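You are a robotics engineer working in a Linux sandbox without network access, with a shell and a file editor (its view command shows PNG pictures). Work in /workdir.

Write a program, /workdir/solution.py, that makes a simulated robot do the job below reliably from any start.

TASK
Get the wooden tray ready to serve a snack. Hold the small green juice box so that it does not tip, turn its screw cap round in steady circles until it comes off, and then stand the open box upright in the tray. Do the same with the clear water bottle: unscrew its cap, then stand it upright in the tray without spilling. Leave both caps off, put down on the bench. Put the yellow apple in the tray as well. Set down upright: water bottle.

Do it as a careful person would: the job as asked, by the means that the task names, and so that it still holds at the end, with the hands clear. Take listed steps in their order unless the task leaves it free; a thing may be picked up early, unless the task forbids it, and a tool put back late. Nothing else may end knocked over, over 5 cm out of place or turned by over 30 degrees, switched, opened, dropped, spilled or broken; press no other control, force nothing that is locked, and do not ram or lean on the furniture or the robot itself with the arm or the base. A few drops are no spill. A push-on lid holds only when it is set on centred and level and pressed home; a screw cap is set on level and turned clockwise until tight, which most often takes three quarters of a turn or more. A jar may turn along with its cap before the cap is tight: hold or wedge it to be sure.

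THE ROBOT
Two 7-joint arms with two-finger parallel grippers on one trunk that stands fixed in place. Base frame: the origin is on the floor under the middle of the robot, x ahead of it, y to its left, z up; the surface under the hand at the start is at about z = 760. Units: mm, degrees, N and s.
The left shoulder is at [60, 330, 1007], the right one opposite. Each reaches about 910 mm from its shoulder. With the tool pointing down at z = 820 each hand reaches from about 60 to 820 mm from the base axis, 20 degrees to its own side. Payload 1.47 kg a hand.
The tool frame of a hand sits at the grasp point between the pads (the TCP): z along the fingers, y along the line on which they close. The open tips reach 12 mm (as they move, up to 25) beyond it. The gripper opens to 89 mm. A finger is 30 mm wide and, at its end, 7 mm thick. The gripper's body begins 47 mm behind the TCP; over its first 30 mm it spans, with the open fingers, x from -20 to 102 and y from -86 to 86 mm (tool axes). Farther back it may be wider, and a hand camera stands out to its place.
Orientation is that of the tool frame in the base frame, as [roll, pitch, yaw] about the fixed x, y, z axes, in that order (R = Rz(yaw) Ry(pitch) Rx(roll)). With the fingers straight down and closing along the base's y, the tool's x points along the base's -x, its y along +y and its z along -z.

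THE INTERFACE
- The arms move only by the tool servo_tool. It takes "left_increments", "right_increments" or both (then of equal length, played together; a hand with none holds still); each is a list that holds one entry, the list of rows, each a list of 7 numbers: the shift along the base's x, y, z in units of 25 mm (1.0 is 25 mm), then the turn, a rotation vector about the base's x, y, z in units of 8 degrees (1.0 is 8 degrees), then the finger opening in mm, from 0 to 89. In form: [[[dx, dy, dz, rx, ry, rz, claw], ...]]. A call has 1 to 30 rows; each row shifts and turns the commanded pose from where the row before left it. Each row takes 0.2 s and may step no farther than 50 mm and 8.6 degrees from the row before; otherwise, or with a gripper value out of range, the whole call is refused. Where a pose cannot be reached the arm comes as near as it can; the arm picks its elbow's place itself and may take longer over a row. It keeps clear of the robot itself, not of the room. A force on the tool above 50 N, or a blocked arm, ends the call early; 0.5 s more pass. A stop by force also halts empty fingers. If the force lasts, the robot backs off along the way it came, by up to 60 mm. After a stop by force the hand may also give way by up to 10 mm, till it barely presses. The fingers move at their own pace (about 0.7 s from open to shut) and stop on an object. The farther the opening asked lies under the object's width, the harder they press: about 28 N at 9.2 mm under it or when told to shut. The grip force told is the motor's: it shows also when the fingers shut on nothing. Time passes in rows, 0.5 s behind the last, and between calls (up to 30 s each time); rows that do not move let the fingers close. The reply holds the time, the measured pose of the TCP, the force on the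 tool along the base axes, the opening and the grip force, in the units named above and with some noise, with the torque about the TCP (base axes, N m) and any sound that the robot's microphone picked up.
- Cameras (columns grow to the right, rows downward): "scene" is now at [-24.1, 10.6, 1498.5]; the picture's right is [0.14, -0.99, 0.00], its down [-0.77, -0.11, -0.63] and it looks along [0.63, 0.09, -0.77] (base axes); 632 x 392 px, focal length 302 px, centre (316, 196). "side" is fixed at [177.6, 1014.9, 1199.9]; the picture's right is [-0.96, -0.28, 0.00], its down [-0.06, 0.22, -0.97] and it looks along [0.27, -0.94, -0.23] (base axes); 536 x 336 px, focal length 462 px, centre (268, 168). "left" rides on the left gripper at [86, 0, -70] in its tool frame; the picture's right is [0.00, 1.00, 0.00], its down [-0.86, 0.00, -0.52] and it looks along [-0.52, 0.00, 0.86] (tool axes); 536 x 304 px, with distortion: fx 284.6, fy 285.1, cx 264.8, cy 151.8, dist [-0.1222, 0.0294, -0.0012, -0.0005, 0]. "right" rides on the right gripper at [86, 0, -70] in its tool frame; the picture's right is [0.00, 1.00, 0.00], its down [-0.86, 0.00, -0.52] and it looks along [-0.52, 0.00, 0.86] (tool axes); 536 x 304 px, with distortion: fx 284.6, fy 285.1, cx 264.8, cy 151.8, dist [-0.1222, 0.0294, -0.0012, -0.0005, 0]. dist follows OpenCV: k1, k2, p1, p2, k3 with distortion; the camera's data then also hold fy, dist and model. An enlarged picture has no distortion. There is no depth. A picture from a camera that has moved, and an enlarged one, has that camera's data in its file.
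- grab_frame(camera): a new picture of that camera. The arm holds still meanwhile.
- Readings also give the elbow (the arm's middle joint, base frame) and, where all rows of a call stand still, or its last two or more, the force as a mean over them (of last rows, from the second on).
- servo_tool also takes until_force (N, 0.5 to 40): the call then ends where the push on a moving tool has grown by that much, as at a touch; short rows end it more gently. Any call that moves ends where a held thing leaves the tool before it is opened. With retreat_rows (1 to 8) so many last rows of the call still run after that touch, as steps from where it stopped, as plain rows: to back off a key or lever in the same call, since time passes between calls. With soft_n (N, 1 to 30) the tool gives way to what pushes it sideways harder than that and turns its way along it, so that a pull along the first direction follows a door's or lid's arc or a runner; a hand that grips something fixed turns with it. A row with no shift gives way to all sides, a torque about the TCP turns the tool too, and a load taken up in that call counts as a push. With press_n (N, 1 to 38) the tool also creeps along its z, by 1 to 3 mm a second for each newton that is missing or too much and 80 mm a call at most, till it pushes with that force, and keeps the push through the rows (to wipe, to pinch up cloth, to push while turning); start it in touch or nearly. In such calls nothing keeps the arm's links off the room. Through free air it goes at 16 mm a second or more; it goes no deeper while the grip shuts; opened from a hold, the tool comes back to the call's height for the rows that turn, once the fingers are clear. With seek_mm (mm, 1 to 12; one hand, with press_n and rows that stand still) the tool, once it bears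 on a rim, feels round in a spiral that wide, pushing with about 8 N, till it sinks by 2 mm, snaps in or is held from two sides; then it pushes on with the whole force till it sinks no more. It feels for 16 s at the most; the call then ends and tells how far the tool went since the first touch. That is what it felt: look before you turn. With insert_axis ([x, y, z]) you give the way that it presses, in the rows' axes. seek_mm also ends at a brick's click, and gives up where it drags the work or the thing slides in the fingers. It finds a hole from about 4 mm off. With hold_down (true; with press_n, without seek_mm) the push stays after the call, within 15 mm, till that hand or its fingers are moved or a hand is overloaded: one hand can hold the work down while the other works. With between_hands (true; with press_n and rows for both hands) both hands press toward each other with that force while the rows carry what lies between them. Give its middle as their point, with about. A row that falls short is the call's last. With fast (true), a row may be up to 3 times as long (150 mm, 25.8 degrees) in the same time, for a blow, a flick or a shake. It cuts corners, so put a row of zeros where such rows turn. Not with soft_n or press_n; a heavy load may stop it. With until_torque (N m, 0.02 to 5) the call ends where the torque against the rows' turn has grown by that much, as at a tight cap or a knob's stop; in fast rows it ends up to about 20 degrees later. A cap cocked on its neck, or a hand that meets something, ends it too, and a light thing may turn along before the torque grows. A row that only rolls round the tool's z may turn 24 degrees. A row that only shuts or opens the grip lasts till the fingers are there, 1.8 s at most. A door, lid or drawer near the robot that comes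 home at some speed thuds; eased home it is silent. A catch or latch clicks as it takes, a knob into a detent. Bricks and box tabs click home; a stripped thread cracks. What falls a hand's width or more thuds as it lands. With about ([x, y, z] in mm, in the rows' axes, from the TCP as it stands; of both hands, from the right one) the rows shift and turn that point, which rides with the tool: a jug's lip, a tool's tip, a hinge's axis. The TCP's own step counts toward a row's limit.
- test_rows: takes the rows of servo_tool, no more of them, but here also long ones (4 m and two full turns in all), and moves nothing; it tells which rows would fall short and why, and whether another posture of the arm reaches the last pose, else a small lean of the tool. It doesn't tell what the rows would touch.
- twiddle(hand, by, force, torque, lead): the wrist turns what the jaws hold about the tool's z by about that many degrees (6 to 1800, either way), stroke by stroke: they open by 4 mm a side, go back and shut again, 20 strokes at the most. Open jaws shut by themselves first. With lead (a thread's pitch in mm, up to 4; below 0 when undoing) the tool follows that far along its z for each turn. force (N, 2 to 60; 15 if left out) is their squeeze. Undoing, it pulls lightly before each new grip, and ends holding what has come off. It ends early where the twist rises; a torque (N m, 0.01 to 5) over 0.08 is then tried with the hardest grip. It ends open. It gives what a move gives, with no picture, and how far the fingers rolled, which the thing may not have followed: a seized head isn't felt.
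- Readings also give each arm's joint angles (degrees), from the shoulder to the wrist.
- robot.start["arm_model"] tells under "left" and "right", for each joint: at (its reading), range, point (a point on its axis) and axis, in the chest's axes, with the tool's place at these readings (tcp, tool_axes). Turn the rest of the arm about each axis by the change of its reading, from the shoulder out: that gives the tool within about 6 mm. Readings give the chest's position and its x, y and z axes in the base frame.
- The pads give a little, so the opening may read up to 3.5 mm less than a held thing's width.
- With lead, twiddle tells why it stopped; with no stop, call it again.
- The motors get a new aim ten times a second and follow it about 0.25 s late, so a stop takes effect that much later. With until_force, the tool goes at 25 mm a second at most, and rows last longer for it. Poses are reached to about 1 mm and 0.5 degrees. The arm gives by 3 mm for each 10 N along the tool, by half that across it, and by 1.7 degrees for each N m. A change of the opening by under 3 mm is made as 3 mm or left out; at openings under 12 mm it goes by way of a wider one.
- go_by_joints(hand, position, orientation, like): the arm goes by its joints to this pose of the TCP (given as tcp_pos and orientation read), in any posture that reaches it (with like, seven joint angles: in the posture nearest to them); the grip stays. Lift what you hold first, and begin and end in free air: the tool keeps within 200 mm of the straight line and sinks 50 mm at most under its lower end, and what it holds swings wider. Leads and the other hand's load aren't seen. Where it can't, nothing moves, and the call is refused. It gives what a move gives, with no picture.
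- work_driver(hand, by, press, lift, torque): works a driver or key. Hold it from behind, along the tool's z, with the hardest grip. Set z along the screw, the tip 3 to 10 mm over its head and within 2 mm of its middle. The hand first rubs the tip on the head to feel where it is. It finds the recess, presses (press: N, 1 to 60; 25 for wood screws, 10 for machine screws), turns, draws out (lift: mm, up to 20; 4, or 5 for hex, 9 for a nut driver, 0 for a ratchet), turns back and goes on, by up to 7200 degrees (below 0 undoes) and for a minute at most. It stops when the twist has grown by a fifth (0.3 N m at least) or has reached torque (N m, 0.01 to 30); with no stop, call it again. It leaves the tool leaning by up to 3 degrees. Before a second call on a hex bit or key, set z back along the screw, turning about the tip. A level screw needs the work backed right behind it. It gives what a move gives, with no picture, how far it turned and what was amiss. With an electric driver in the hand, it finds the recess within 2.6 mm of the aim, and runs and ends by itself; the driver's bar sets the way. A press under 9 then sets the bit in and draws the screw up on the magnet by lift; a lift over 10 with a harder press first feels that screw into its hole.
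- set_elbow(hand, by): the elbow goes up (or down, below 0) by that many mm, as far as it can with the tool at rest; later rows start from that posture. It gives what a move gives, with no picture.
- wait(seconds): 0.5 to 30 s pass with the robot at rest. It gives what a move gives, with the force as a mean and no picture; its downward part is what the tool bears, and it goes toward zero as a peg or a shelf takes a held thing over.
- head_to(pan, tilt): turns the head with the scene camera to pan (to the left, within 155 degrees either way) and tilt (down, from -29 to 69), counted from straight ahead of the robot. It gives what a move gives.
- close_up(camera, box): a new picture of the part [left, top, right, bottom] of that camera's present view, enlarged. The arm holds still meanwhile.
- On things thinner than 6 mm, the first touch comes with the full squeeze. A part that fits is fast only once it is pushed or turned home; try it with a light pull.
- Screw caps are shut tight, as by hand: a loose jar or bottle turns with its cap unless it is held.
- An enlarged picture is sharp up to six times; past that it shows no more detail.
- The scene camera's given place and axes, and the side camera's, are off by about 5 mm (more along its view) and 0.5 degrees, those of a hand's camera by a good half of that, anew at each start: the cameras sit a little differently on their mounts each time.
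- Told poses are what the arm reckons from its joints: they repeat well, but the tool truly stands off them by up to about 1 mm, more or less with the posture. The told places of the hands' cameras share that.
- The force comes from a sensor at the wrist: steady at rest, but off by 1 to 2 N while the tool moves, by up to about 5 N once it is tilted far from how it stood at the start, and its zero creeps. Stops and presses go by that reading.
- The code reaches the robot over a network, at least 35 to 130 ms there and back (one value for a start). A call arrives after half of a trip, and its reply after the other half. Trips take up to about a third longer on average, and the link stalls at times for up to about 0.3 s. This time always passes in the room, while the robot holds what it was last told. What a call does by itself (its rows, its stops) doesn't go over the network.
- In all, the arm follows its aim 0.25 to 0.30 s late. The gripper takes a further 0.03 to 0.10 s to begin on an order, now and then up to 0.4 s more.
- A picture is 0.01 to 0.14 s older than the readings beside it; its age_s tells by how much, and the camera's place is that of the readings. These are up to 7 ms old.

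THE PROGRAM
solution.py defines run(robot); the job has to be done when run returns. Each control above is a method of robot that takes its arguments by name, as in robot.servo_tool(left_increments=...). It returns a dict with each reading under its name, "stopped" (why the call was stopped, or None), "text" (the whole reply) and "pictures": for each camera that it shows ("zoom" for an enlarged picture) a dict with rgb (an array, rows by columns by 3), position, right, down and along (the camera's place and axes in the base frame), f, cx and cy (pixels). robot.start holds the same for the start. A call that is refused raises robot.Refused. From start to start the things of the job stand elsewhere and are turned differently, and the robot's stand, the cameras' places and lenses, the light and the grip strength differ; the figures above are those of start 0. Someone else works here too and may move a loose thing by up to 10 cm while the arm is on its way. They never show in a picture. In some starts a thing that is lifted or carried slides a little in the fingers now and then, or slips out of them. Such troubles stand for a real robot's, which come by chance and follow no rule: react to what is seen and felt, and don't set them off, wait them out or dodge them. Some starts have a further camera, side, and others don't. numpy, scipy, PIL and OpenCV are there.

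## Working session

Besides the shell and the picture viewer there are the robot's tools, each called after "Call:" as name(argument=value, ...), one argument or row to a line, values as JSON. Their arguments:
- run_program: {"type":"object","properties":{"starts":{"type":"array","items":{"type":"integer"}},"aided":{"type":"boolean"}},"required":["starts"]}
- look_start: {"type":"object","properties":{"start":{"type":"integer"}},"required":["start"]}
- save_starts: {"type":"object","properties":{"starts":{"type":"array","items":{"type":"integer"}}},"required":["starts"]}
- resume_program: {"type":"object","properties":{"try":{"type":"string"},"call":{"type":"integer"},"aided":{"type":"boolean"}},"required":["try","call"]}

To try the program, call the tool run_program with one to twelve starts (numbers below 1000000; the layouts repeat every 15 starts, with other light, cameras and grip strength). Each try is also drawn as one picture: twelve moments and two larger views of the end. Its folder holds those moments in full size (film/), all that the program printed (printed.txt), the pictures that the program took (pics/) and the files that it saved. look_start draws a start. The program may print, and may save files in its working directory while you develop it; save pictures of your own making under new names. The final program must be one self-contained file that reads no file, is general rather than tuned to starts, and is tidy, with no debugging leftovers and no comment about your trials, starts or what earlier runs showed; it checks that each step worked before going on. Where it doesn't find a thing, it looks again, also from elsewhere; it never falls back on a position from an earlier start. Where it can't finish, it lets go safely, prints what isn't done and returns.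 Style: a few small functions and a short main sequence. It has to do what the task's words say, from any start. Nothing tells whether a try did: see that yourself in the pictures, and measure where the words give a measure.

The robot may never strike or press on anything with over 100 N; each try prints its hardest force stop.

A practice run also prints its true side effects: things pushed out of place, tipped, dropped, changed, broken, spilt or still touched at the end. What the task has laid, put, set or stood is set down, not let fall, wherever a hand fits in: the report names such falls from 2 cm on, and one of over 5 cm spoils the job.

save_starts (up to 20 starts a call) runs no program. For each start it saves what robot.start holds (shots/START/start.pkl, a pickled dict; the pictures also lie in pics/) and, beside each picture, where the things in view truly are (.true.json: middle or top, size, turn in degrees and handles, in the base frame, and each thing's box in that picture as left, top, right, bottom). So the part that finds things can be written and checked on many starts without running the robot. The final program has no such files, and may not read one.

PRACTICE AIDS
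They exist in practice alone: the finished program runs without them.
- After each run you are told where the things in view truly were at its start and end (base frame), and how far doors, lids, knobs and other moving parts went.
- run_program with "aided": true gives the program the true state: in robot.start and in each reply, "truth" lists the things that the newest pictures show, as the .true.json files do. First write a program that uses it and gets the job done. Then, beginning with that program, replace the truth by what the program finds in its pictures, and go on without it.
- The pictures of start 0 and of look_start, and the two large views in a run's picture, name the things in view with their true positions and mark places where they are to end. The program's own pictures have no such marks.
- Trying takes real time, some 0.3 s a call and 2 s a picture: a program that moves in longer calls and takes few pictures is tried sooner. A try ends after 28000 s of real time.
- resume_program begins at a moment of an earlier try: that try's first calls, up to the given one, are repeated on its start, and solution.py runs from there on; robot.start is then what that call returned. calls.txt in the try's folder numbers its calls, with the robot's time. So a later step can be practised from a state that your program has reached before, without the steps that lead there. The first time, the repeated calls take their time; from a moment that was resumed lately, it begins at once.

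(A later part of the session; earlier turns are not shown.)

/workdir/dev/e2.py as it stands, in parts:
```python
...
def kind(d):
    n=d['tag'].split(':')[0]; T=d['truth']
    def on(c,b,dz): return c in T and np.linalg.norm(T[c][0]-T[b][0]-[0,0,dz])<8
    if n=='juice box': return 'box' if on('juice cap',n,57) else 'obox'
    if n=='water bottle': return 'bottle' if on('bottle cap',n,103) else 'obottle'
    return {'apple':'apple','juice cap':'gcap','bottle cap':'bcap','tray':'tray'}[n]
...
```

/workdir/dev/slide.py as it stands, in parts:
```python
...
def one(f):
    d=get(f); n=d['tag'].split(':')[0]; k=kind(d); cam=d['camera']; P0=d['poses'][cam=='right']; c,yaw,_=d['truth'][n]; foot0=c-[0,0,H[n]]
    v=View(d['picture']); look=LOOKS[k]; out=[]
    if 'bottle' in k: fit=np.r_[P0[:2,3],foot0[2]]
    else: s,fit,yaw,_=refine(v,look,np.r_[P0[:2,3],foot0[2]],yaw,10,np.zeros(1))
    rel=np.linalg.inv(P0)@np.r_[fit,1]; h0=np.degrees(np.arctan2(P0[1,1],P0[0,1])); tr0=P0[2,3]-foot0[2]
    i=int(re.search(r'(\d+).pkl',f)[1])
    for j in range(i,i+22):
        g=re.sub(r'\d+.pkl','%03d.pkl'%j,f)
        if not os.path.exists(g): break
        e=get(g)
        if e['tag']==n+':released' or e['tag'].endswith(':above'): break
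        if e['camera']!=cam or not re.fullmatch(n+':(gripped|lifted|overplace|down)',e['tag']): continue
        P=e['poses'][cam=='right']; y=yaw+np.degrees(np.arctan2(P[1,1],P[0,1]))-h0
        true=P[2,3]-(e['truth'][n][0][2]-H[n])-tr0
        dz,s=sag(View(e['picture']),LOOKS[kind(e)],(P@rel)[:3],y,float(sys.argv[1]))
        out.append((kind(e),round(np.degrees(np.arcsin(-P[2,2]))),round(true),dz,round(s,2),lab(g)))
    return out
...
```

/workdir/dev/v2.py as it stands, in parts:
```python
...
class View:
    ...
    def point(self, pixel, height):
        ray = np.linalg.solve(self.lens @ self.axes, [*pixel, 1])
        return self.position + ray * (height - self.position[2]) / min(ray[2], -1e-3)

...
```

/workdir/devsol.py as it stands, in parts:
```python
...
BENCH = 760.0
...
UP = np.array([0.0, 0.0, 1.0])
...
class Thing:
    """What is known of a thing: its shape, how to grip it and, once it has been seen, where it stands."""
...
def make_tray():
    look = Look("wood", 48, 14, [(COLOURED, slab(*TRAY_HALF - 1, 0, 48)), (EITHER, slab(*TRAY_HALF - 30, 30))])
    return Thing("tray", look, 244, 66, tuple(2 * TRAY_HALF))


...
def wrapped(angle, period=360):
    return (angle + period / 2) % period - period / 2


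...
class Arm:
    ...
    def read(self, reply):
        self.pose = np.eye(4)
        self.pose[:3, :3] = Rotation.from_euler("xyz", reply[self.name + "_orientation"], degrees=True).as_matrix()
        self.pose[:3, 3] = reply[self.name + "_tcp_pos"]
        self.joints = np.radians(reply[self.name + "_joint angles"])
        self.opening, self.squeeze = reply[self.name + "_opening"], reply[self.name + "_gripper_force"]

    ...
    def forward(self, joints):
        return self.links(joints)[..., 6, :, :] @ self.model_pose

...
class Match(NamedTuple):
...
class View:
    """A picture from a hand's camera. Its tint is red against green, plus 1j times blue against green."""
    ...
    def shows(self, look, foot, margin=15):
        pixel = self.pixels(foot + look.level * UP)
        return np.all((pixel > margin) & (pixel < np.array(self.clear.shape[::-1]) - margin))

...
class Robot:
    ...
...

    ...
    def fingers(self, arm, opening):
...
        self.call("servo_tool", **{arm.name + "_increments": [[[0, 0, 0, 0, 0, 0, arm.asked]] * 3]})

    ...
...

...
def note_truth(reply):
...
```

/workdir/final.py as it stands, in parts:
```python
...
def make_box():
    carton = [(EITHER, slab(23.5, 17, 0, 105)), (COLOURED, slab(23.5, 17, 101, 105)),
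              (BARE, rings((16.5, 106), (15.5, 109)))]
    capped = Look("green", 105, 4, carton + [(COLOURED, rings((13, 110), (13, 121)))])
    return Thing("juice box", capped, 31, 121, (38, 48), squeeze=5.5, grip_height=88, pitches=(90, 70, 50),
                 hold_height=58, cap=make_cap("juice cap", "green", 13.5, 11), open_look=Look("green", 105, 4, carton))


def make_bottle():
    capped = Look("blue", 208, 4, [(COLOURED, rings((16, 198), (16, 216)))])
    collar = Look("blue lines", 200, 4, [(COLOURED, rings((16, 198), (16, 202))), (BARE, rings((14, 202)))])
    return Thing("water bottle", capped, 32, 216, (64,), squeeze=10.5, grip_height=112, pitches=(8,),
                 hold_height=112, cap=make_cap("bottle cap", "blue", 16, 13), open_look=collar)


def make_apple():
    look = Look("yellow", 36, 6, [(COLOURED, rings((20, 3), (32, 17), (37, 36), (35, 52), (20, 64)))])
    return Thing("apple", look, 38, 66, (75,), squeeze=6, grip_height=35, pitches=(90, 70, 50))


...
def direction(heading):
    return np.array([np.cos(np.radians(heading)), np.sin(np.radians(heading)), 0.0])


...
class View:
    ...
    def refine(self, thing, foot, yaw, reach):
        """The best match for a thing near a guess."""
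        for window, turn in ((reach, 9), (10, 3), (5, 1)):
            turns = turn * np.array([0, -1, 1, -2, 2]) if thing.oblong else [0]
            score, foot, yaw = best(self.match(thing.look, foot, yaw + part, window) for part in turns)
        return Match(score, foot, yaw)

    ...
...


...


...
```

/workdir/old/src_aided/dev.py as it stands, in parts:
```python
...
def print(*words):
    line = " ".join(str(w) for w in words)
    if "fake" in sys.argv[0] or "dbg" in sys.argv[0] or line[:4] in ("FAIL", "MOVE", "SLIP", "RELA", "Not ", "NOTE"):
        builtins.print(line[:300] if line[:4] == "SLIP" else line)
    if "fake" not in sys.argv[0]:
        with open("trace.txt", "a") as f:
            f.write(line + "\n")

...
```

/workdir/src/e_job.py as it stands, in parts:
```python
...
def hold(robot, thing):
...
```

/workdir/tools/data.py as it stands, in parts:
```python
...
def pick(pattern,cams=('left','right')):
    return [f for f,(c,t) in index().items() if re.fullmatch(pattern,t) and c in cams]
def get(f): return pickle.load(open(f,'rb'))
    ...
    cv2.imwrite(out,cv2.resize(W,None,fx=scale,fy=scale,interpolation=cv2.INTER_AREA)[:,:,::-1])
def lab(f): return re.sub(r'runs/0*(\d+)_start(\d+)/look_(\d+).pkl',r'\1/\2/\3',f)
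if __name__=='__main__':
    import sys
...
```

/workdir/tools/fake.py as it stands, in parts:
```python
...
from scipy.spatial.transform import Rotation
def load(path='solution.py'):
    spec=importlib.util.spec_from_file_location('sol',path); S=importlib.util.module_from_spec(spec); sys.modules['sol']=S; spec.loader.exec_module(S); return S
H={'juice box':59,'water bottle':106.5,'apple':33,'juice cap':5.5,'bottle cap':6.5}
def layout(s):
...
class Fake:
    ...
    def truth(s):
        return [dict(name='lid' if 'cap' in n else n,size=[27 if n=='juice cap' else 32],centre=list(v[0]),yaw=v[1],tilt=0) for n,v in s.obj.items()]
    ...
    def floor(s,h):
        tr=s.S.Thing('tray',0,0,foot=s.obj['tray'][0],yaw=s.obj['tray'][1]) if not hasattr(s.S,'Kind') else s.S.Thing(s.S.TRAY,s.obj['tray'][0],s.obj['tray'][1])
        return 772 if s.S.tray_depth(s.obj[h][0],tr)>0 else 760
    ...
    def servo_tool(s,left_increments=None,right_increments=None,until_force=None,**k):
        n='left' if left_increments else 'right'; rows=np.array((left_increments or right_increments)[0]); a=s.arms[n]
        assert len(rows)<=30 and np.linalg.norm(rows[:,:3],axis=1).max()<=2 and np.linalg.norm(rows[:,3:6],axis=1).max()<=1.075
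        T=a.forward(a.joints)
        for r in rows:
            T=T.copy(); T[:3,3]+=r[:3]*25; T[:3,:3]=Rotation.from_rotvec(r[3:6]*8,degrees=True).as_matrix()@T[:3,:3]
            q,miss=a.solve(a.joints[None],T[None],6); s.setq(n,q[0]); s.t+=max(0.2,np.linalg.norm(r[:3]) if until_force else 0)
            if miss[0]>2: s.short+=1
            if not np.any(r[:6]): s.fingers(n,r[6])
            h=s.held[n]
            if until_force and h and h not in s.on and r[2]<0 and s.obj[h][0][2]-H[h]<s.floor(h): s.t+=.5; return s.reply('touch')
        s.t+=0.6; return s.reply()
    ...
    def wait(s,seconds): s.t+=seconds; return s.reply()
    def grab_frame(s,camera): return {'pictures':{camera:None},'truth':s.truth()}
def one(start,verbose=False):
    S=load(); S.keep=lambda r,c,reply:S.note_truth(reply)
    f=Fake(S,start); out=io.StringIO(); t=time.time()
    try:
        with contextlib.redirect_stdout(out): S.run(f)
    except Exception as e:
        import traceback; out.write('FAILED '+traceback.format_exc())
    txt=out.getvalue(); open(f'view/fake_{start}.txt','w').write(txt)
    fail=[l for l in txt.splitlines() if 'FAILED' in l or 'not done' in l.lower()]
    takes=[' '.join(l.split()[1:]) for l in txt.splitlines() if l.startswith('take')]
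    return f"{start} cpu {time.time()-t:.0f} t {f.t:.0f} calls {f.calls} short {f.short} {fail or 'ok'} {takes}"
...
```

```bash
        step, yaws = max(80, int(0.65 * thing.radius)), range(0, 180 if thing.oblong else 1, 30)
        guesses = np.array(list(product(range(260, 1000, step), range(-480, 500, step), [BENCH])))
        rough = [best(self.match(thing.look, foot, yaw, 0.7 * step) for yaw in yaws)
                 for foot in guesses if self.shows(thing.look, foot, -30)]
        fine = [self.refine(thing, foot, yaw, step / 3) for score, foot, yaw in rough if score > 0.2]
        return best(match for match in fine if self.shows(thing.look, match.foot) and abs(match.foot[1]) < 560)

    def confirm(self, thing):
        """The match for a thing that should be in this view, if it stands where it is thought to."""
        match = self.refine(thing, thing.foot, thing.yaw, 25)
        if match.score > GOOD_MATCH and np.linalg.norm(match.foot - thing.foot) < 16:
            return match
        raise Failed(f"the {thing.name} is not where it should be")

    def sag(self, thing):
        """How far a held thing is seen to have slid down in the fingers."""
        drops = np.arange(0, 0.5 * thing.height, 3)
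        scores = [self.match(thing.look, thing.foot - drop * UP, thing.yaw, 2).score for drop in drops]
        return drops[np.argmax(scores)] if max(scores) > GOOD_MATCH - 0.1 else 0.0
E
cat > src/d_robot.py <<'E'


# ---------------------------------------------------------------- moving

class Robot:
    """The robot's controls, its two arms, and what it knows of the things."""

    def __init__(self, controls, tray, things):
        self.controls, self.tray, self.things = controls, tray, [tray, *things]
        self.arms = [Arm(controls.start, name) for name in ("left", "right")]
        self.lookouts = cycle(LOOKOUTS)
        self.setbacks = 0

    def other(self, arm):
        return self.arms[arm is self.arms[0]]

    def call(self, control, **arguments):
        try:
            reply = getattr(self.controls, control)(**arguments)
        except self.controls.Refused as refusal:
            raise Failed(f"{control} was refused: {refusal}")
        for arm in self.arms:
            arm.read(reply)
        return reply["stopped"]

    def view(self, arm):
        return View(self.controls.grab_frame(camera=arm.name)["pictures"][arm.name])

    def planner(self, arm, opening, ignore=None, load=None, other_joints=None):
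        other = self.other(arm)
        other_balls = other.balls(other.joints if other_joints is None else other_joints, other.opening)
        return Planner(arm, [thing for thing in self.things if thing is not ignore], other_balls, opening, load)

    def swing(self, plans):
        """Take an empty hand to the start of the best plan that it can get to, and give that plan."""
        skip = max(self.setbacks - 1, 0) % max(len(plans), 1)
        for plan in (plans[skip:] + plans[:skip])[:8]:
            arm = plan.arm
            via = self.planner(arm, arm.opening).detour(plan.first)
            if via is not None:
                if not np.allclose(via, (arm.joints + plan.first) / 2):
                    self.bend(arm, via)
                self.bend(arm, plan.first)
                return plan
        raise Failed("no arm finds a free way")

    def bend(self, arm, posture):
        count = int(np.degrees(np.abs(posture - arm.joints).max()) / 70) + 1
        for joints in np.linspace(arm.joints, posture, count + 1)[1:]:
            pose = arm.forward(joints)
            angles = Rotation.from_matrix(pose[:3, :3]).as_euler("xyz", degrees=True)
            stopped = self.call("go_by_joints", hand=arm.name, position=pose[:3, 3].tolist(),
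                                orientation=angles.tolist(), like=np.degrees(joints).tolist())
            if stopped:
                raise Failed(f"the {arm.name} arm was {stopped}")

    def steer(self, arm, poses, speed=120, **options):
        """Go straight from pose to pose at this speed in mm/s; gives the reason if it was stopped."""
        rows = []
        for start, end in zip([arm.pose, *poses], poses):
            shift, turn = difference(start, end)
            count = int(max(np.linalg.norm(shift) / (0.2 * speed), np.linalg.norm(turn) / 5)) + 1
            rows += [np.r_[shift / 25 / count, turn / 8 / count, arm.asked].tolist()] * count
        for first in range(0, len(rows), 30):
            stopped = self.call("servo_tool", **{arm.name + "_increments": [rows[first:first + 30]]}, **options)
            if stopped:
                return stopped
        return None

    def move(self, arm, poses, speed=120, **options):
        """Steer through poses, and make sure that the hand has got to the last."""
        stopped = self.steer(arm, poses, speed, **options)
        shift, turn = difference(arm.pose, poses[-1])
        if stopped or np.linalg.norm(shift) > 7 or np.linalg.norm(turn) > 4:
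            raise Failed(f"the {arm.name} arm was {stopped or 'short of its aim'}")

    def fingers(self, arm, opening):
        arm.asked = float(opening)
        self.call("servo_tool", **{arm.name + "_increments": [[[0, 0, 0, 0, 0, 0, arm.asked]] * 3]})

    def grip(self, arm, thing):
        arm.load = thing
        width = thing.widths[int(thing.oblong and abs(wrapped(heading_of(arm.pose) - thing.yaw, 180)) > 45)]
        self.fingers(arm, width - thing.squeeze)
        self.call("wait", seconds=0.5)
        if not arm.holds(thing):
            raise Failed(f"the fingers have not got the {thing.name}")

    def lower(self, arm, pose):
        """Lower a held thing till it touches, which is expected at this pose."""
        self.steer(arm, [moved(pose, up=12)], 25, until_force=6)
        self.steer(arm, [moved(pose, up=-20)], 8, until_force=4)

    def release(self, arm):
        self.fingers(arm, arm.load.opening)
        arm.load, arm.way_back = None, []
        self.steer(arm, way_out(arm.pose)[:1], 60)

    def hover(self, arm, poses, costs):
        """Put an empty hand into one of these poses in free air."""
        self.swing(self.planner(arm, 89).from_any_posture([[pose] for pose in poses], costs, 600))

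    def withdraw(self, arm):
        """Put back whatever a hand is carrying, let go, and park it high at its own side, facing the bench."""
        if arm.way_back and arm.holds(arm.load):
            self.steer(arm, arm.way_back[:-1], 60)
            self.lower(arm, arm.way_back[-1])
        if arm.load:
            self.release(arm)
        if arm.pose[2, 3] < FREE_AIR - 5:
            self.steer(arm, [raised(arm.pose, FREE_AIR)])
        parked = tool_pose([340, 460 * arm.side, BENCH + 470], -50 * arm.side, 30)
        if np.abs(arm.pose - parked).max() > 10:
            self.hover(arm, [parked], [0])

    def clear_hands(self):
        for arm in sorted(self.arms, key=lambda arm: -arm.pose[2, 3]):
            self.withdraw(arm)
E
cat > src/e_job.py <<'E'


# ---------------------------------------------------------------- finding things

LOOKOUTS = np.array([[x, y, BENCH] for x, y in
                     ((700, 100), (380, 220), (380, -200), (480, 20), (480, 400), (480, -380), (800, 200))])


def look_down(robot, point, distance):
    """A view of a point from as steeply above as an arm can get, the nearer arm unless that has failed."""
    arm = robot.arms[(point[1] < 0) != robot.setbacks % 2]
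    robot.withdraw(robot.other(arm))
    poses, costs = [], []
    for slant, turn in product((0, 14, 28, 42), (0, 30, -30, 60, -60)):
        heading = bearing(point - arm.points[0]) + turn
        pose = tool_pose(point - distance * tool_pose(point, heading, 90 - slant)[:3, 2], heading, 59 - slant)
        poses.append(raised(moved(pose, by=pose[:3, :3] @ [-86, 0, 70]), FREE_AIR))
        costs.append(2 * slant + abs(turn) / 5)
    robot.hover(arm, poses, costs)
    return robot.view(arm)


def stand(robot, thing, match):
    """Note where a thing has been seen to stand."""
    in_tray = robot.tray.foot is not None and thing is not robot.tray and tray_depth(match.foot, robot.tray) > 0
    thing.foot, thing.yaw = np.array([*match.foot[:2], TRAY_FLOOR if in_tray else BENCH]), match.yaw


def keep_track(robot, view, thing):
    """Note a thing that shows in a view for the first time, or that has been moved."""
    if thing.foot is None or view.shows(thing.look, thing.foot):
        match = view.scan(thing)
        if match.score > GOOD_MATCH + 0.1 and (thing.foot is None or 20 < np.linalg.norm(match.foot - thing.foot) < 140):
            stand(robot, thing, match)


def locate(robot, thing):
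    """Find a thing from above: where it was last, or else anywhere on the bench."""
    spots = islice(robot.lookouts, len(LOOKOUTS))
    spot = next(spots) if thing.foot is None else thing.foot
    for _ in range(2 * len(LOOKOUTS)):
        view = look_down(robot, spot, 450 if spot is thing.foot and thing is not robot.tray else 600)
        for other in robot.things:
            if other not in (thing, robot.tray):
                keep_track(robot, view, other)
        match = view.scan(thing)
        if match.score < GOOD_MATCH:
            spot = next(spots, None)
            if spot is None:
                break
            continue
        aimed = spot is thing.foot and np.linalg.norm(match.foot - spot) < 60
        stand(robot, thing, view.refine(thing, np.array([*match.foot[:2], spot[2]]), match.yaw, 15))
        if aimed:
            return
        spot = thing.foot
    raise Failed(f"the {thing.name} cannot be found")


def survey(robot, *things):
    for thing in things:
        locate(robot, thing)
    robot.clear_hands()


def check_tray(robot, arm):
    """Make sure, with the camera of a parked hand, that the tray has not been moved."""
    view, tray = robot.view(arm), robot.tray
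    here, there = view.match(tray.look, tray.foot, tray.yaw, 12), view.refine(tray, tray.foot, tray.yaw, 110)
    if there.score > here.score + 0.15:
        raise Failed("the tray has been moved")


# ---------------------------------------------------------------- choosing places and ways

LEVELS = ((BENCH + 25, 0), (TRAY_RIM + 30, 5), (BENCH + 150, 25), (BENCH + 245, 50))
TURNS = np.arange(-120, 121, 20)


def headings_for(thing):
    return thing.yaw + np.arange(0, 360, 90) if thing.oblong else np.arange(0, 360, 15)


def approach_route(foot, height, heading, pitch):
    grip = tool_pose(foot + UP * height, heading, pitch)
    return [*way_out(grip)[::-1], grip]


def bench_spots(robot, thing, room):
    """Spots on the bench that have this much room, and the room that they have."""
    spots = np.array(list(product((385, 420, 455), range(-440, 441, 40), [BENCH])))
    others = [other for other in robot.things if other is not thing]
    gaps = np.minimum(room_gap(spots + 10 * UP, others), -tray_depth(spots, robot.tray))
    return zip(spots[gaps > room], gaps[gaps > room])


def tray_spots(tray, thing):
    x, y = TRAY_HALF - 36 - thing.radius
    local = np.array(list(product(np.linspace(-x, x, 8), np.linspace(-y, y, 5), [TRAY_FLOOR - BENCH])))
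    return tray.foot + local @ spin(tray.yaw).T


def landings(robot, thing):
    """The balls that the gripper and the thing would fill, for each way of setting it down in the tray."""
    balls, ways = np.r_[gripper_balls(thing.opening), [[0, 0, 0, thing.radius]]], []
    for arm in robot.arms:
        poses = np.array([tool_pose(spot + UP * thing.grip_height, bearing(spot - arm.points[0]) + turn, pitch)
                          for spot, turn, pitch in product(tray_spots(robot.tray, thing), (-30, 0, 30), thing.pitches)])
        centres = placed(poses[arm.reaches(poses)], balls[:, :3])
        ways.append(centres[(room_gap(centres, robot.things) - balls[:, 3]).min(1) > 10])
    return np.concatenate(ways), balls[:, 3]


def tray_places(robot, thing, later):
    """Places in the tray, each (foot, turns, cost); one costs the more, the fewer ways it leaves for later things."""
    spots = tray_spots(robot.tray, thing)
    costs = np.zeros(len(spots))
    for centres, radii in (landings(robot, other) for other in later):
        left = [((post_gap(centres, spot, thing.radius, thing.height) - radii).min(1) > 18).sum() for spot in spots]
        costs -= 30 * np.log((np.array(left) + 0.1) / (len(centres) + 0.1))
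    return [(spot, TURNS, cost) for spot, cost in zip(spots, costs)]


def cap_places(robot, cap):
    return [(spot, TURNS[::2], np.linalg.norm(spot - cap.foot) / 30 - min(gap, 120) / 6)
            for spot, gap in bench_spots(robot, cap, 60)]


def carry_routes(pose, thing, places):
    """Routes that lift a thing, take it over to one of the places and leave it there, the cheapest first."""
    routes, costs = [], []
    for foot, turns, cost in places:
        middle = (thing.foot + foot) / 2
        bends = ((middle, 0), ([thing.foot[0], foot[1], 0], 10), ([500, middle[1] / 2, 0], 15))
        for turn, (bend, detour), (level, toll) in product(turns, bends, LEVELS):
            if level > max(foot[2] + 15, thing.foot[2] - 15):
                stops = zip((thing.foot, bend, foot), (0, turn / 2, turn))
                flight = [carried(pose, thing.foot, [x, y, level], part) for (x, y, _), part in stops]
                end = moved(flight[-1], up=foot[2] - level)
                routes.append([pose, *flight, end, *way_out(end)])
                costs.append(cost + detour + toll + abs(turn) / 10)
    return np.reshape(routes, (-1, 7, 4, 4))[np.argsort(costs)], np.sort(costs)


def plan_carry(robot, arm, joints, pose, thing, places):
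    """Plans to take a thing that is held in this posture and pose to one of the places."""
    routes, costs = carry_routes(pose, thing, places)
    reached = arm.reaches(routes[:, 4])
    routes, costs = routes[reached], costs[reached]
    heights = np.linspace(0.6 * thing.radius, max(thing.height - thing.radius, 0.6 * thing.radius), 5)
    load = np.c_[(thing.foot + heights[:, None] * UP - pose[:3, 3]) @ pose[:3, :3], np.full(5, thing.radius)]
    loaded, empty = robot.planner(arm, thing.opening, thing, load), robot.planner(arm, thing.opening, thing)
    for first in range(0, len(routes), 600):
        index = first + loaded.passable(routes[first:first + 600, 1:5])
        plans = len(index) and empty.from_posture(joints, routes[index], costs[index])
        if plans:
            return plans
    return []


def plan_grips(robot, thing, routes, costs, sequel):
    """Plans for either arm to follow an approach route, rated together with the best plan for what follows."""
    grips, good = [], []
    for arm in robot.arms:
        plans = robot.planner(arm, thing.opening, thing).from_any_posture(routes, costs)
        grips += {plan.index: plan for plan in plans[::-1]}.values()
    for grip in sorted(grips, key=lambda plan: -plan.score)[:30]:
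        sequels = sequel(grip) if len(good) < 6 else []
        if sequels:
            good.append(replace(grip, score=grip.score + sequels[0].score))
    return sorted(good, key=lambda plan: -plan.score)


def plan_pick(robot, thing, places):
    """Plans to grip a thing such that it can then be carried to one of the places."""
    routes = [approach_route(thing.foot, thing.grip_height, heading, pitch)
              for heading in headings_for(thing) for pitch in thing.pitches]
    return plan_grips(robot, thing, routes, np.zeros(len(routes)),
                      lambda grip: plan_carry(robot, grip.arm, grip.last, grip.route[-1], thing, places))


def plan_turn(robot, holder, joints, thing):
    """Plans for the other hand to come down on the cap of a held container and to sweep half a turn."""
    hold, cap, routes = holder.forward(joints), thing.cap, []
    point = hold[:3, 3] + UP * (thing.height - thing.hold_height - cap.height + cap.grip_height)
    point[2] = BENCH + thing.height - cap.height + cap.grip_height
    for start in heading_of(hold) + np.array([-90, 90]):
        sweep = [tool_pose(point, start + turn, 90) for turn in (0, 90, 180)]
        routes.append([raised(moved(sweep[0], up=80), FREE_AIR), *sweep, moved(sweep[2], up=60)])
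    planner = robot.planner(robot.other(holder), cap.opening, thing, other_joints=joints)
    return planner.from_any_posture(routes, [0, 0], 300)


def plan_hold(robot, thing, stands):
    """Plans to hold a container from the side at one of the stands, each (foot, heading, cost)."""
    routes = [approach_route(foot, thing.hold_height, heading, 8) for foot, heading, _ in stands]
    return plan_grips(robot, thing, routes, [cost for _, _, cost in stands],
                      lambda grip: plan_turn(robot, grip.arm, grip.last, thing))


# ---------------------------------------------------------------- handling things

def take(robot, thing, plans):
    """Close a hand on a thing, watching on the way that it still stands there; gives that arm."""
    plan = robot.swing(plans)
    arm, (entry, near, grip) = plan.arm, plan.route
    robot.fingers(arm, thing.opening)
    for pose in (entry, (entry + near) / 2):
        robot.move(arm, [pose], 25, until_force=8)
        view = robot.view(arm)
        if view.shows(thing.look, thing.foot, 40):
            view.confirm(thing)
    robot.move(arm, [near], 25, until_force=8)
    shift = (robot.view(arm).confirm(thing).foot - thing.foot) / 2
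    robot.move(arm, [moved(near, by=shift), moved(grip, by=shift)], 25, until_force=8)
    robot.grip(arm, thing)
    thing.foot, view = np.array([*arm.pose[:2, 3], thing.foot[2]]), robot.view(arm)
    thing.yaw += wrapped(heading_of(arm.pose) - thing.yaw, 90)
    if view.shows(thing.look, thing.foot):
        thing.foot = view.confirm(thing).foot
    return arm


def in_hand(thing, grip, pose):
    """A thing as it stands once the tool that gripped it has come to this pose."""
    foot = placed(pose @ np.linalg.inv(grip), thing.foot[None])[0]
    return replace(thing, foot=foot, yaw=thing.yaw + heading_of(pose) - heading_of(grip))


def carry(robot, thing, plans):
    """Take a held thing along the best plan, watching how it sits in the fingers, and set it down."""
    if not plans:
        raise Failed(f"there is no way to carry the {thing.name}")
    arm, (grip, lifted, bend, over, end, *_) = plans[0].arm, plans[0].route
    arm.way_back = [grip]
    for pose, speed in ((moved(grip, up=20), 25), (lifted, 50), (bend, 100), (over, 100)):
        robot.move(arm, [pose], speed)
        sag = robot.view(arm).sag(in_hand(thing, grip, arm.pose))
        if not arm.holds(thing) or (sag > 14 and pose is not over):
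            raise Failed(f"the {thing.name} has slipped")
        arm.way_back.insert(0, pose)
    landed = in_hand(thing, grip, end)
    if tray_depth(landed.foot, robot.tray) > 0:
        check_tray(robot, robot.other(arm))
    robot.lower(arm, end)
    if arm.pose[2, 3] > end[2, 3] + sag + 22:
        raise Failed(f"the {thing.name} has come down on something")
    thing.foot, thing.yaw = landed.foot, landed.yaw
    robot.release(arm)
    robot.view(arm).confirm(thing)
    robot.withdraw(arm)


def transport(robot, thing, plans, places):
    arm = take(robot, thing, plans)
    carry(robot, thing, plan_carry(robot, arm, arm.joints, arm.pose, thing, places))


def rearrange(robot, thing, places):
    """Move a thing to one of these places on the bench, if a hand can."""
    plans = plan_pick(robot, thing, places)
    if plans:
        transport(robot, thing, plans, places)
        survey(robot, thing)


def hold(robot, thing):
    """Grip a container from the side, first moving it into the open if it is hemmed in; gives that arm."""
    def plan_here():
        return plan_hold(robot, thing, [(thing.foot, heading, 0) for heading in headings_for(thing)])

    survey(robot, thing)
    plans = plan_here()
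    if not plans or plans[0].score < 25:
        stands = [(spot, heading, np.linalg.norm(spot - thing.foot) / 30)
                  for spot, _ in bench_spots(robot, thing, 90) for heading in (-105, -15, 15, 105)]
        rearrange(robot, thing, [(stands[plan.index][0], wrapped(stands[plan.index][1] - headings_for(thing)), -plan.score)
                                 for plan in plan_hold(robot, thing, stands)])
        plans = plan_here()
    return take(robot, thing, plans)


def grip_cap(robot, holder, thing):
    """Close the other hand on the cap, centred between two opposite views, in which the camera's errors cancel."""
    arm, feet = robot.other(holder), []
    sweep = robot.swing(plan_turn(robot, holder, holder.joints, thing)).route[1:4]
    robot.fingers(arm, thing.cap.opening)
    for poses in (sweep, sweep[::-1]):
        robot.move(arm, [moved(pose, up=60) for pose in poses])
        feet.append(robot.view(arm).confirm(thing).foot)
    grip = sweep[0].copy()
    grip[:2, 3] = np.mean(feet, 0)[:2]
    robot.move(arm, [moved(grip, up=60), grip], 25, until_force=8)
    robot.grip(arm, thing.cap)
    return arm


def unscrew(robot, arm, cap):
    """Turn a gripped cap half a turn at a time until it comes off, and lift it."""
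    closed = arm.asked
    for _ in range(8):
        if "come off" in str(robot.call("twiddle", hand=arm.name, by=-180, lead=-3, force=25, torque=1.5)):
            arm.asked, arm.way_back = closed, [arm.pose]
            robot.move(arm, [moved(arm.pose, up=40)], 25, until_force=8)
            if not arm.holds(cap):
                raise Failed(f"the {cap.name} has slipped")
            cap.foot = arm.pose[:3, 3] - cap.grip_height * UP
            return
        robot.fingers(arm, cap.opening - 4)
        robot.move(arm, [carried(arm.pose, arm.pose[:3, 3], arm.pose[:3, 3], turn) for turn in (-90, -180)])
    raise Failed(f"the {cap.name} does not come off")


# ---------------------------------------------------------------- the job

def uncap(robot, thing):
    """See to it that a container's cap is off and lies on the bench; a hand may go on holding the container."""
    cap = thing.cap
    if cap in robot.things:
        survey(robot, cap)
        if tray_depth(cap.foot, robot.tray) > 0:
            places = cap_places(robot, cap)
            transport(robot, cap, plan_pick(robot, cap, places), places)
        return
    holder = hold(robot, thing)
    arm = grip_cap(robot, holder, thing)
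    unscrew(robot, arm, cap)
    thing.look = thing.open_look
    robot.things.append(cap)
    plans = plan_carry(robot, arm, arm.joints, arm.pose, cap, cap_places(robot, cap))
    if not plans:
        robot.withdraw(holder)
        plans = plan_carry(robot, arm, arm.joints, arm.pose, cap, cap_places(robot, cap))
    carry(robot, cap, plans)


def serve(robot, thing, *later):
    """See to it that a thing stands in the tray, leaving room for the later ones."""
    for arm in robot.arms:
        if arm.load is thing:
            plans = plan_carry(robot, arm, arm.joints, arm.pose, thing, tray_places(robot, thing, later))
            if plans and plans[0].score > -25:
                return carry(robot, thing, plans)
            robot.withdraw(arm)
    survey(robot, robot.tray, thing)
    if tray_depth(thing.foot, robot.tray) > thing.radius:
        return
    places = tray_places(robot, thing, later)
    plans = plan_pick(robot, thing, places)
    if not plans or plans[0].score < -45:
        rearrange(robot, thing, [(spot, TURNS, abs(spot[1] - 40) / 5) for spot, _ in bench_spots(robot, thing, 90)])
        plans = plan_pick(robot, thing, places)
    transport(robot, thing, plans, places)


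def persist(robot, step, things):
    """Try a step till it works; after each setback both hands put back what they hold and clear the bench."""
    for robot.setbacks in range(6):
        try:
            return step(robot, *things)
        except Failed as problem:
            reason = problem
            robot.clear_hands()
    raise reason


def run(controls):
    box, bottle, apple, tray = make_box(), make_bottle(), make_apple(), make_tray()
    robot = Robot(controls, tray, [box, bottle, apple])
    job = [("uncap the juice box", uncap, [box]),
           ("stand the juice box in the tray", serve, [box, bottle, apple]),
           ("uncap the water bottle", uncap, [bottle]),
           ("stand the water bottle in the tray", serve, [bottle, apple]),
           ("put the apple in the tray", serve, [apple])]
    checks = [(f"check the step '{task}'", step, things[:1]) for task, step, things in job]
    steps = [("find the things", survey, [tray, bottle, apple, box]), *job, *checks]
    for done, (_, step, things) in enumerate(steps):
        try:
            persist(robot, step, things)
        except Failed as problem:
            left = steps[done:max(done, len(job)) + 1]
            print(f"Not done: {'; '.join(task for task, _, _ in left)}. The reason: {problem}.")
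            return
E
cat > src/dev.py <<'E'


# ---------------------------------------------------------------- development only
import pickle, time, builtins, sys
np.set_printoptions(precision=1, suppress=True, linewidth=250)
LOG = {"truth": {}, "n": 0, "fake": "fake" in sys.argv[0]}
def log(*words):
    line = " ".join(str(w) for w in words)
    if LOG["fake"] or line[:4] in ("FAIL", "NOTE"):
        print(line[:200])
    if not LOG["fake"]:
        with open("trace.txt", "a") as f:
            f.write(line + "\n")

def note_truth(reply):
    t = reply.get("truth")
    if t is None:
        return
    t = t["things"] if isinstance(t, dict) else t
    for x in t:
        n = x["name"]
        if n == "lid":
            n = "juice cap" if max(x["size"]) < 30 else "bottle cap"
        if n not in ("juice box", "water bottle", "apple", "tray", "juice cap", "bottle cap"):
            continue
        new = (np.array(x.get("centre", x.get("top"))), x["yaw"], x.get("tilt", 0))
        old = LOG["truth"].get(n)
        if old is not None and (np.linalg.norm(old[0] - new[0]) > 1.5 or abs(old[2] - new[2]) > 1):
            log("        TRUE", n, old[0], "->", *new)
        LOG["truth"][n] = new

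class Tracer:
    def __init__(self, controls):
        self.c, self.start, self.Refused = controls, controls.start, controls.Refused
        note_truth(self.start)
    def __getattr__(self, control):
        def call(**a):
            r = getattr(self.c, control)(**a)
            robot = LOG["robot"]
            if control == "grab_frame":
                note_truth(r); LOG["n"] += 1
                who = sys._getframe(2).f_code.co_name
                log("    picture", LOG["n"], a["camera"], who)
                if not LOG["fake"]:
                    pickle.dump(dict(camera=a["camera"], tag=who, picture=r["pictures"][a["camera"]], truth=dict(LOG["truth"]),
                                     belief={t.name: (t.foot, t.yaw, t.look is t.open_look) for t in robot.things},
                                     poses=[x.pose for x in robot.arms]), open("shot_%03d.pkl" % LOG["n"], "wb"))
                return r
            h = a.get("hand") or ("left" if "left_increments" in a else "right" if "right_increments" in a else LOG.get("hand", "left"))
            LOG["hand"] = h
            extra = [k + ": " + str(v) for k, v in r.items() if not k.startswith(("left_", "right_", "chest", "pictures", "truth", "text", "stopped", "head")) and "joints allow" not in k and k != "t"]
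            R = Rotation.from_euler("xyz", r[h + "_orientation"], degrees=True).as_matrix()
            log("   ", r["t"], control, h, np.array(r[h + "_tcp_pos"]), "h%.0f" % wrapped(bearing(R[:, 1]) + 90), "F", np.array(r[h + "_force"]), "w", r[h + "_opening"], r[h + "_gripper_force"], np.round(r[h + "_joint angles"]), r["stopped"] or "", *extra)
            note_truth(r)
            return r
        return call

def _wrap(owner, name, after=None, before=None):
    plain = owner[name] if isinstance(owner, dict) else getattr(owner, name)
    def wrapper(*a, **k):
        if before: before(*a)
        t = time.time()
        try:
            out = plain(*a, **k)
        except Failed as e:
            if name in ("uncap", "serve", "survey") and not hasattr(e, "told"): log("FAIL", name, e); e.told = 1
            raise
        if after: after(out, time.time() - t, *a)
        return out
    if isinstance(owner, dict): owner[name] = wrapper
    else: setattr(owner, name, wrapper)

def _err(thing, foot):
    t = LOG["truth"].get(thing.name)
    return "" if t is None or foot is None else "err %s" % (foot - t[0])[:2]
_G = globals()
_init = Robot.__init__
def _new(self, controls, *a):
    LOG["robot"] = self; _init(self, Tracer(controls), *a)
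Robot.__init__ = _new
for _n in ("uncap", "serve", "survey", "rearrange"):
    _wrap(_G, _n, before=lambda r, t, *a, n=_n: log(n, t.name))
for _n in ("plan_pick", "plan_hold"):
    _wrap(_G, _n, lambda out, dt, r, t, *a, n=_n: log(" ", n, t.name, "%.1fs" % dt, [(p.arm.name, round(p.score)) for p in out]))
_wrap(_G, "take", before=lambda r, t, p: log("take", t.name, p and (p[0].arm.name, round(p[0].score))))
_wrap(_G, "carry", before=lambda r, t, p: log("carry", t.name, p and (round(p[0].score), p[0].route[4][:3, 3])))
_wrap(_G, "stand", lambda out, dt, r, t, m: log("  stand", t.name, t.foot, round(t.yaw), "%.2f" % m.score, _err(t, t.foot)))
_wrap(View, "scan", lambda m, dt, v, t: log("      scan", t.name, "%.2f" % m.score, m.foot, _err(t, m.foot)))
_wrap(View, "sag", lambda s, dt, v, t: log("      sag", t.name, s))
def _refined(m, dt, v, t, *a):
    who = sys._getframe(2).f_code.co_name
    if who in ("confirm", "check_tray"):
        log("      " + who, t.name, "%.2f" % m.score, (m.foot - t.foot)[:2], _err(t, m.foot), "here %.2f" % v.match(t.look, t.foot, t.yaw, 12).score if who == "check_tray" else "")
_wrap(View, "refine", _refined)
E
cat > build.sh <<'E'
cd /workdir; cat src/a_geometry.py src/b_planning.py src/c_seeing.py src/d_robot.py src/e_job.py > final.py
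if [ "$1" = dev ]; then cat final.py src/dev.py > solution.py; else cp final.py solution.py; fi
cat final.py src/dev.py > devsol.py
E
sh build.sh dev; wc -l final.py
```

```text
1002 final.py
```

```bash
cd /workdir; export OMP_NUM_THREADS=1 OPENBLAS_NUM_THREADS=1; python3 - <<'E'
s=open('src/e_job.py').read()
s=s.replace('''    point = hold[:3, 3] + UP * (thing.height - thing.hold_height - cap.height + cap.grip_height)
    point[2] = BENCH + thing.height - cap.height + cap.grip_height
''','''    point = [*hold[:2, 3], BENCH + thing.height - cap.height + cap.grip_height]
''')
s=s.replace("robot.arms[(point[1] < 0) != robot.setbacks % 2]","robot.arms[(int(point[1] < 0) + robot.setbacks) % 2]")
s=s.replace('''    for robot.setbacks in range(6):
        try:''','''    for setbacks in range(6):
        robot.setbacks = setbacks
        try:''')
open('src/e_job.py','w').write(s)
s=open('tools/fake.py').read()
s=s.replace("path='solution.py'","path='devsol.py'")
s=s.replace("tr=s.S.Thing('tray',0,0,foot=s.obj['tray'][0],yaw=s.obj['tray'][1]) if not hasattr(s.S,'Kind') else s.S.Thing(s.S.TRAY,s.obj['tray'][0],s.obj['tray'][1])","tr=s.S.replace(s.S.make_tray(),foot=s.obj['tray'][0],yaw=s.obj['tray'][1])")
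s=s.replace("H={'juice box':59,","H={'tray':12,'juice box':59,")
s=s.replace("""    def grab_frame(s,camera): return {'pictures':{camera:None},'truth':s.truth()}""","""    def grab_frame(s,camera):
        T=s.arms[camera].forward(s.arms[camera].joints); R=T[:3,:3]
        return {'pictures':{camera:dict(position=T[:3,3]+R@[86,0,-70],right=R@[0,1,0],down=R@[-.857,0,-.515],along=R@[-.515,0,.857],f=285.,cx=266.,cy=152.,rgb=np.full((304,536,3),128,np.uint8))},'truth':s.truth()}
    def match(s,view,look,foot,yaw,reach):
        S=s.S; robot=S.LOG['robot']; caps=[t.cap for t in robot.things if t.cap]
        t=next(t for t in robot.things+caps if look is t.look); c,y=s.obj[t.name]; true=c-[0,0,H[t.name]]
        dy=abs(S.wrapped(yaw-y,180)) if t.oblong else 0
        if np.abs(true-foot)[:2].max()>reach+1 or not view.shows(look,true,0): return S.Match(0.,foot,yaw)
        return S.Match(0.9-dy/100-abs(true[2]-foot[2])/200,np.r_[true[:2]+NOISE*s.rng.normal(size=2)*(reach>4),foot[2]],yaw)""")
s=s.replace("""    S=load(); S.keep=lambda r,c,reply:S.note_truth(reply)
    f=Fake(S,start);""","""    S=load()
    f=Fake(S,start); f.rng=np.random.default_rng(start); S.View.match=lambda v,*a:f.match(v,*a);""")
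s=s.replace("def load(","NOISE=1.0\ndef load(")
s=s.replace("if 'FAILED' in l or 'not done' in l.lower()","if 'FAIL' in l or 'not done' in l.lower()")
s=s.replace("takes=[' '.join(l.split()[1:]) for l in txt.splitlines() if l.startswith('take')]","takes=' '.join(l.split()[1][0]+l.split(\"('\")[-1][0].upper()+l.split()[-1][:-1] for l in txt.splitlines() if l.startswith('take'))")
s=s.replace("if not np.any(r[:6]): s.fingers(n,r[6])","if not np.any(r[:6]) and len(rows)==3: s.fingers(n,r[6])")
open('tools/fake.py','w').write(s)
E
sh build.sh dev; time python3 tools/fake.py 0 1 2 3
```

```text
0 cpu 61 t 473 calls 196 short 0 ok jL32 jL15 wR54 wL3 aL35
1 cpu 77 t 528 calls 227 short 0 ok jR65 jL23 jR-25 wR55 wL2 aR33
2 cpu 76 t 513 calls 219 short 0 ok jL109 jR48 jL22 wR55 wL26 aL52
3 cpu 75 t 524 calls 224 short 0 ok jL105 jL47 jL4 wR54 wL12 aL31
real	2m33.288s
user	4m19.729s
sys	0m15.819s
```

```bash
cd /workdir; export OMP_NUM_THREADS=1 OPENBLAS_NUM_THREADS=1; cat > dev/e3.py <<'E'
import sys; sys.path[:0]=['tools','dev','.']
from data import *; from e2 import kind,H
import final as S, collections, time
from dataclasses import replace
cv2.setNumThreads(1)
np.set_printoptions(precision=2,suppress=True,linewidth=200)
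b,w=S.make_box(),S.make_bottle()
TH={'box':b,'obox':replace(b,look=b.open_look),'bottle':w,'obottle':replace(w,look=w.open_look),'apple':S.make_apple(),'tray':S.make_tray(),'gcap':b.cap,'bcap':w.cap}
def thing(d,n):
    k=kind(dict(d,tag=n+':')); c,yaw,tilt=d['truth'][n]; return k,replace(TH[k],foot=c-[0,0,H[n]],yaw=yaw),tilt
def conf(f):
    d=get(f); n,ph=d['tag'].split(':'); k,t,tilt=thing(d,n); v=S.View(d['picture']); r=np.random.default_rng(1)
    if tilt>2 or not v.shows(t.look,t.foot,15 if ph not in('entry','over') else 40): return []
    m=v.refine(t,t.foot+[*r.uniform(-5,5,2),0],t.yaw+r.uniform(-6,6),25)
    return [((k,ph),[m.score,np.linalg.norm(m.foot-t.foot)],lab(f))]
def scan(f):
    d=get(f); v=S.View(d['picture']); out=[]
    for n in d['truth']:
        k,t,tilt=thing(d,n)
        if tilt>2 or ('cap' in n and t.foot[2]>780): continue
        m=v.scan(t); e=np.linalg.norm((m.foot-t.foot)[:2]) if m.foot is not None else 999
        if e<25: out.append(((k,'true'),[m.score,e],lab(f)))
        else:
            out.append(((k,'false'),[-m.score,e],lab(f)))
            if v.shows(t.look,t.foot,40): out.append(((k,'missed'),[-m.score,e],lab(f)))
    return out
def slide(f):
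    d=get(f); n=d['tag'].split(':')[0]; cam=d['camera']; P0=d['poses'][cam=='right']; k,t,_=thing(d,n); v=S.View(d['picture']); out=[]
    tr0=P0[2,3]-t.foot[2]; t.foot=np.r_[P0[:2,3],t.foot[2]]
    if v.shows(t.look,t.foot): t.foot=v.refine(t,t.foot,t.yaw,25).foot
    i=int(re.search(r'(\d+).pkl',f)[1])
    for j in range(i,i+22):
        g=re.sub(r'\d+.pkl','%03d.pkl'%j,f)
        if not os.path.exists(g): break
        e=get(g)
        if e['tag']==n+':released' or e['tag'].endswith(':above'): break
        if e['camera']!=cam or not re.fullmatch(n+':(gripped|lifted|overplace|down)',e['tag']): continue
        P=e['poses'][cam=='right']; k2,t2,_=thing(e,n); true=P[2,3]-t2.foot[2]-tr0
        s=S.View(e['picture']).sag(S.in_hand(replace(t,look=t2.look),P0,P))
        out.append(((k2,str(10*round(np.degrees(np.arcsin(-P[2,2]))/10))),[s-true,abs(s-true)],lab(g)+'(%d)'%true))
    return out
def tray(f):
    d=get(f); k,t,_=thing(d,'tray'); v=S.View(d['picture']); r=np.random.default_rng(hash(f)%999)
    if d['poses'][d['camera']=='right'][2,3]<1150: return []
    out=[]
    for dist in (5,40,80):
        a=r.uniform(0,360); b=t.foot+dist*S.direction(a)
        g=v.refine(t,b,t.yaw+1,110).score-v.match(t.look,b,t.yaw+1,12).score
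        out.append((('tray',str(dist)),[g if dist>5 else -g,0],lab(f)))
    return out
if __name__=='__main__':
    from multiprocessing import Pool
    R=collections.defaultdict(list)
    with Pool(2) as P:
        for x in sum(P.map(globals()[sys.argv[1]],pick(sys.argv[2])[::int(sys.argv[3]) if len(sys.argv)>3 else 1]),[]): R[x[0]].append(x[1:])
    for key,rows in sorted(R.items()):
        a=np.array([r[0] for r in rows]); o=a[:,0].argsort()
        print('%-18s'%' '.join(key),len(rows),'value',np.percentile(a[:,0],[0,10,50]),*[rows[i][1] for i in o[:2]],'err',np.percentile(a[:,1],[50,90,100]).round(1),rows[a[:,1].argmax()][1])
E
python3 dev/e3.py conf '(juice box|water bottle|apple):(above|entry|over|near|gripped|released)|.* cap:capdown'; python3 dev/e3.py slide '.*:gripped'; python3 dev/e3.py tray '.*:overplace'; time python3 dev/e3.py scan '.*:(above|final)' 2
```

```text
apple above        13 value [0.88 0.89 0.91] 8/25/083 7/16/083 err [4.1 4.7 6.1] 8/28/068
apple entry        13 value [0.87 0.89 0.91] 8/25/085 8/28/070 err [2.8 5.1 5.4] 5/4/095
apple gripped      13 value [0.61 0.65 0.76] 8/23/090 8/27/067 err [4.7 6.9 7.4] 8/25/090
apple near         13 value [0.79 0.87 0.91] 8/25/087 7/21/073 err [2.2 4.6 4.7] 8/28/072
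apple over         13 value [0.84 0.89 0.91] 8/25/086 7/21/072 err [2.8 4.3 5.4] 5/4/096
apple released     13 value [0.78 0.78 0.86] 8/25/095 8/25/110 err [2.4 5.  5.8] 8/28/081
bcap capdown       9 value [0.78 0.79 0.82] 5/4/078 8/29/052 err [4.  6.2 6.6] 5/4/078
bottle above       20 value [0.8  0.83 0.85] 7/21/037 7/15/051 err [2.7 3.7 5.6] 8/28/037
bottle entry       20 value [0.76 0.78 0.81] 8/25/052 7/15/070 err [2.9 4.6 5.6] 7/16/070
bottle gripped     1 value [0.81 0.81 0.81] 7/17/057 err [2.5 2.5 2.5] 7/17/057
bottle near        1 value [0.8 0.8 0.8] 7/17/054 err [2.5 2.5 2.5] 7/17/054
bottle over        20 value [0.53 0.68 0.81] 7/15/071 7/18/071 err [3.1 4.9 8.3] 7/16/071
box above          52 value [0.69 0.74 0.77] 8/25/005 8/25/006 err [2.3 4.3 5.2] 5/4/022
box entry          19 value [0.67 0.75 0.8 ] 8/25/007 7/15/038 err [1.7 4.  5.4] 7/16/038
box gripped        36 value [0.46 0.5  0.77] 7/18/012 8/25/012 err [3.  4.5 5.8] 8/29/011
box near           37 value [0.69 0.77 0.84] 8/25/009 7/16/022 err [ 2.8  5.2 11.4] 5/4/025
box over           36 value [0.71 0.79 0.83] 8/25/008 7/16/021 err [1.9 4.5 5.2] 8/29/007
box released       19 value [0.68 0.8  0.87] 8/25/017 5/5/020 err [2.3 3.4 3.9] 7/15/049
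gcap capdown       9 value [0.76 0.82 0.86] 8/25/034 8/17/034 err [5.1 6.5 6.9] 8/28/020
obottle above      7 value [0.74 0.75 0.76] 8/17/067 8/29/054 err [3.6 5.2 5.2] 8/24/082
obottle entry      7 value [0.52 0.52 0.54] 8/24/084 8/24/070 err [4.4 5.2 6. ] 8/25/070
obottle over       7 value [0.5  0.52 0.62] 8/23/071 8/29/057 err [4.9 5.7 6.2] 8/24/085
obottle released   1 value [0.66 0.66 0.66] 8/24/080 err [6. 6. 6.] 8/24/080
obox above         9 value [0.67 0.72 0.79] 8/25/036 8/28/022 err [3.3 4.1 5.1] 8/28/022
obox entry         9 value [0.72 0.75 0.78] 8/27/024 8/29/024 err [2.8 5.9 7.8] 8/28/024
obox gripped       9 value [0.5  0.54 0.72] 8/23/043 8/27/029 err [3.4 4.9 6.3] 8/25/043
obox near          9 value [0.82 0.83 0.88] 8/17/040 8/27/026 err [3.1 4.8 6.3] 8/28/026
obox over          9 value [0.78 0.8  0.82] 8/27/025 8/29/025 err [2.9 5.2 6.9] 8/28/025
obox released      9 value [0.83 0.86 0.88] 8/17/049 8/29/035 err [3.1 4.5 5.3] 8/28/035
apple 50           24 value [-5.8 -2.7  0. ] 8/24/109(5) 8/24/107(3) err [0.3 3.2 5.8] 8/24/109(5)
apple 70           28 value [-3.6  -2.08  0.  ] 7/18/095(3) 8/25/107(3) err [0.2 3.2 3.8] 8/25/092(0)
bottle 10          32 value [-6.5  -1.93  0.  ] 7/22/078(6) 7/22/080(5) err [0.  1.9 6.5] 7/22/078(6)
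box 10             18 value [0.  0.  1.5] 5/14/011(0) 5/4/028(0) err [1.5 3.  3. ] 5/5/028(0)
box 50             28 value [-6.2  -0.89  1.3 ] 7/18/048(6) 7/18/046(7) err [2.6 5.9 6.2] 7/18/048(6)
box 70             32 value [-3.8  -0.68  0.  ] 7/18/014(6) 7/17/046(7) err [0.2 5.8 6.9] 8/25/013(0)
box 90             16 value [-0.7  -0.3   0.55] 8/17/013(0) 8/17/014(0) err [0.8 2.8 3.1] 5/5/013(0)
obottle 10         35 value [-36.6   -2.46   0.  ] 8/17/077(36) 8/24/077(78) err [ 0.9  3.2 36.6] 8/17/077(36)
obox 50            24 value [-2.2  -0.81  0.  ] 8/23/046(2) 8/23/048(2) err [0.3 2.  4.5] 8/24/045(25)
obox 70            8 value [-3.9  -3.2  -0.05] 8/25/046(3) 8/25/048(2) err [0.4 3.2 3.9] 8/25/046(3)
obox 90            4 value [-0.5  -0.38 -0.05] 8/17/045(0) 8/17/046(0) err [0.2 0.4 0.5] 8/17/045(0)
tray 40            55 value [0.05 0.12 0.23] 8/28/079 5/4/017 err [0. 0. 0.] 5/4/017
tray 5             55 value [-0.04 -0.03 -0.01] 8/19/047 7/22/094 err [0. 0. 0.] 5/4/017
tray 80            55 value [0.15 0.28 0.44] 5/4/017 7/17/015 err [0. 0. 0.] 5/4/017
apple false        26 value [-0.22  0.    0.  ] 8/25/068 5/14/004 err [999. 999. 999.] 5/14/004
apple missed       1 value [0. 0. 0.] 7/21/004 err [999. 999. 999.] 7/21/004
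apple true         41 value [0.38 0.69 0.89] 7/18/019 7/15/036 err [ 4.9 11.8 19.3] 7/15/036
bcap false         6 value [0. 0. 0.] 5/4/091 8/23/083 err [999. 999. 999.] 5/4/091
bcap true          6 value [0.7  0.71 0.75] 8/29/054 8/19/089 err [4.5 7.1 7.1] 8/25/097
bottle false       35 value [-0.26  0.    0.  ] 8/17/004 8/26/004 err [999. 999. 999.] 5/14/004
bottle true        20 value [0.76 0.76 0.84] 7/17/005 5/4/004 err [ 2.7  5.8 10.5] 7/16/098
box false          17 value [-0.42 -0.29  0.  ] 8/29/004 5/14/004 err [999. 999. 999.] 5/5/004
box missed         1 value [-0.24 -0.24 -0.24] 7/16/004 err [55.7 55.7 55.7] 7/16/004
box true           29 value [0.43 0.74 0.77] 5/4/004 8/25/006 err [ 2.7  4.8 20. ] 5/4/004
gcap false         8 value [-0.36 -0.36  0.  ] 8/24/036 8/17/036 err [999. 999. 999.] 8/23/051
gcap missed        1 value [-0.36 -0.36 -0.36] 8/17/036 err [221.6 221.6 221.6] 8/17/036
gcap true          13 value [0.72 0.75 0.78] 8/25/036 8/29/084 err [ 4.5  7.9 12.4] 8/25/036
obottle false      7 value [-0.31 -0.12  0.  ] 8/19/089 5/4/091 err [999. 999. 999.] 5/4/091
obottle true       5 value [0.54 0.62 0.74] 8/27/075 8/17/067 err [3.8 5.  5.1] 8/24/068
obox false         13 value [-0.3  -0.27 -0.22] 8/24/068 8/17/067 err [590.1 999.  999. ] 5/4/091
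obox true          8 value [0.68 0.68 0.78] 8/25/036 8/29/084 err [ 4.5  9.1 10. ] 8/27/075
tray false         51 value [-0.55 -0.33  0.  ] 8/19/005 5/4/006 err [999. 999. 999.] 5/4/091
tray missed        2 value [-0.55 -0.55 -0.54] 8/19/005 5/4/006 err [91.4 91.4 91.4] 8/19/005
tray true          16 value [0.63 0.68 0.77] 8/27/075 8/29/084 err [3.8 6.  7.3] 8/24/004
real	2m14.246s
user	4m8.100s
sys	0m4.670s
```

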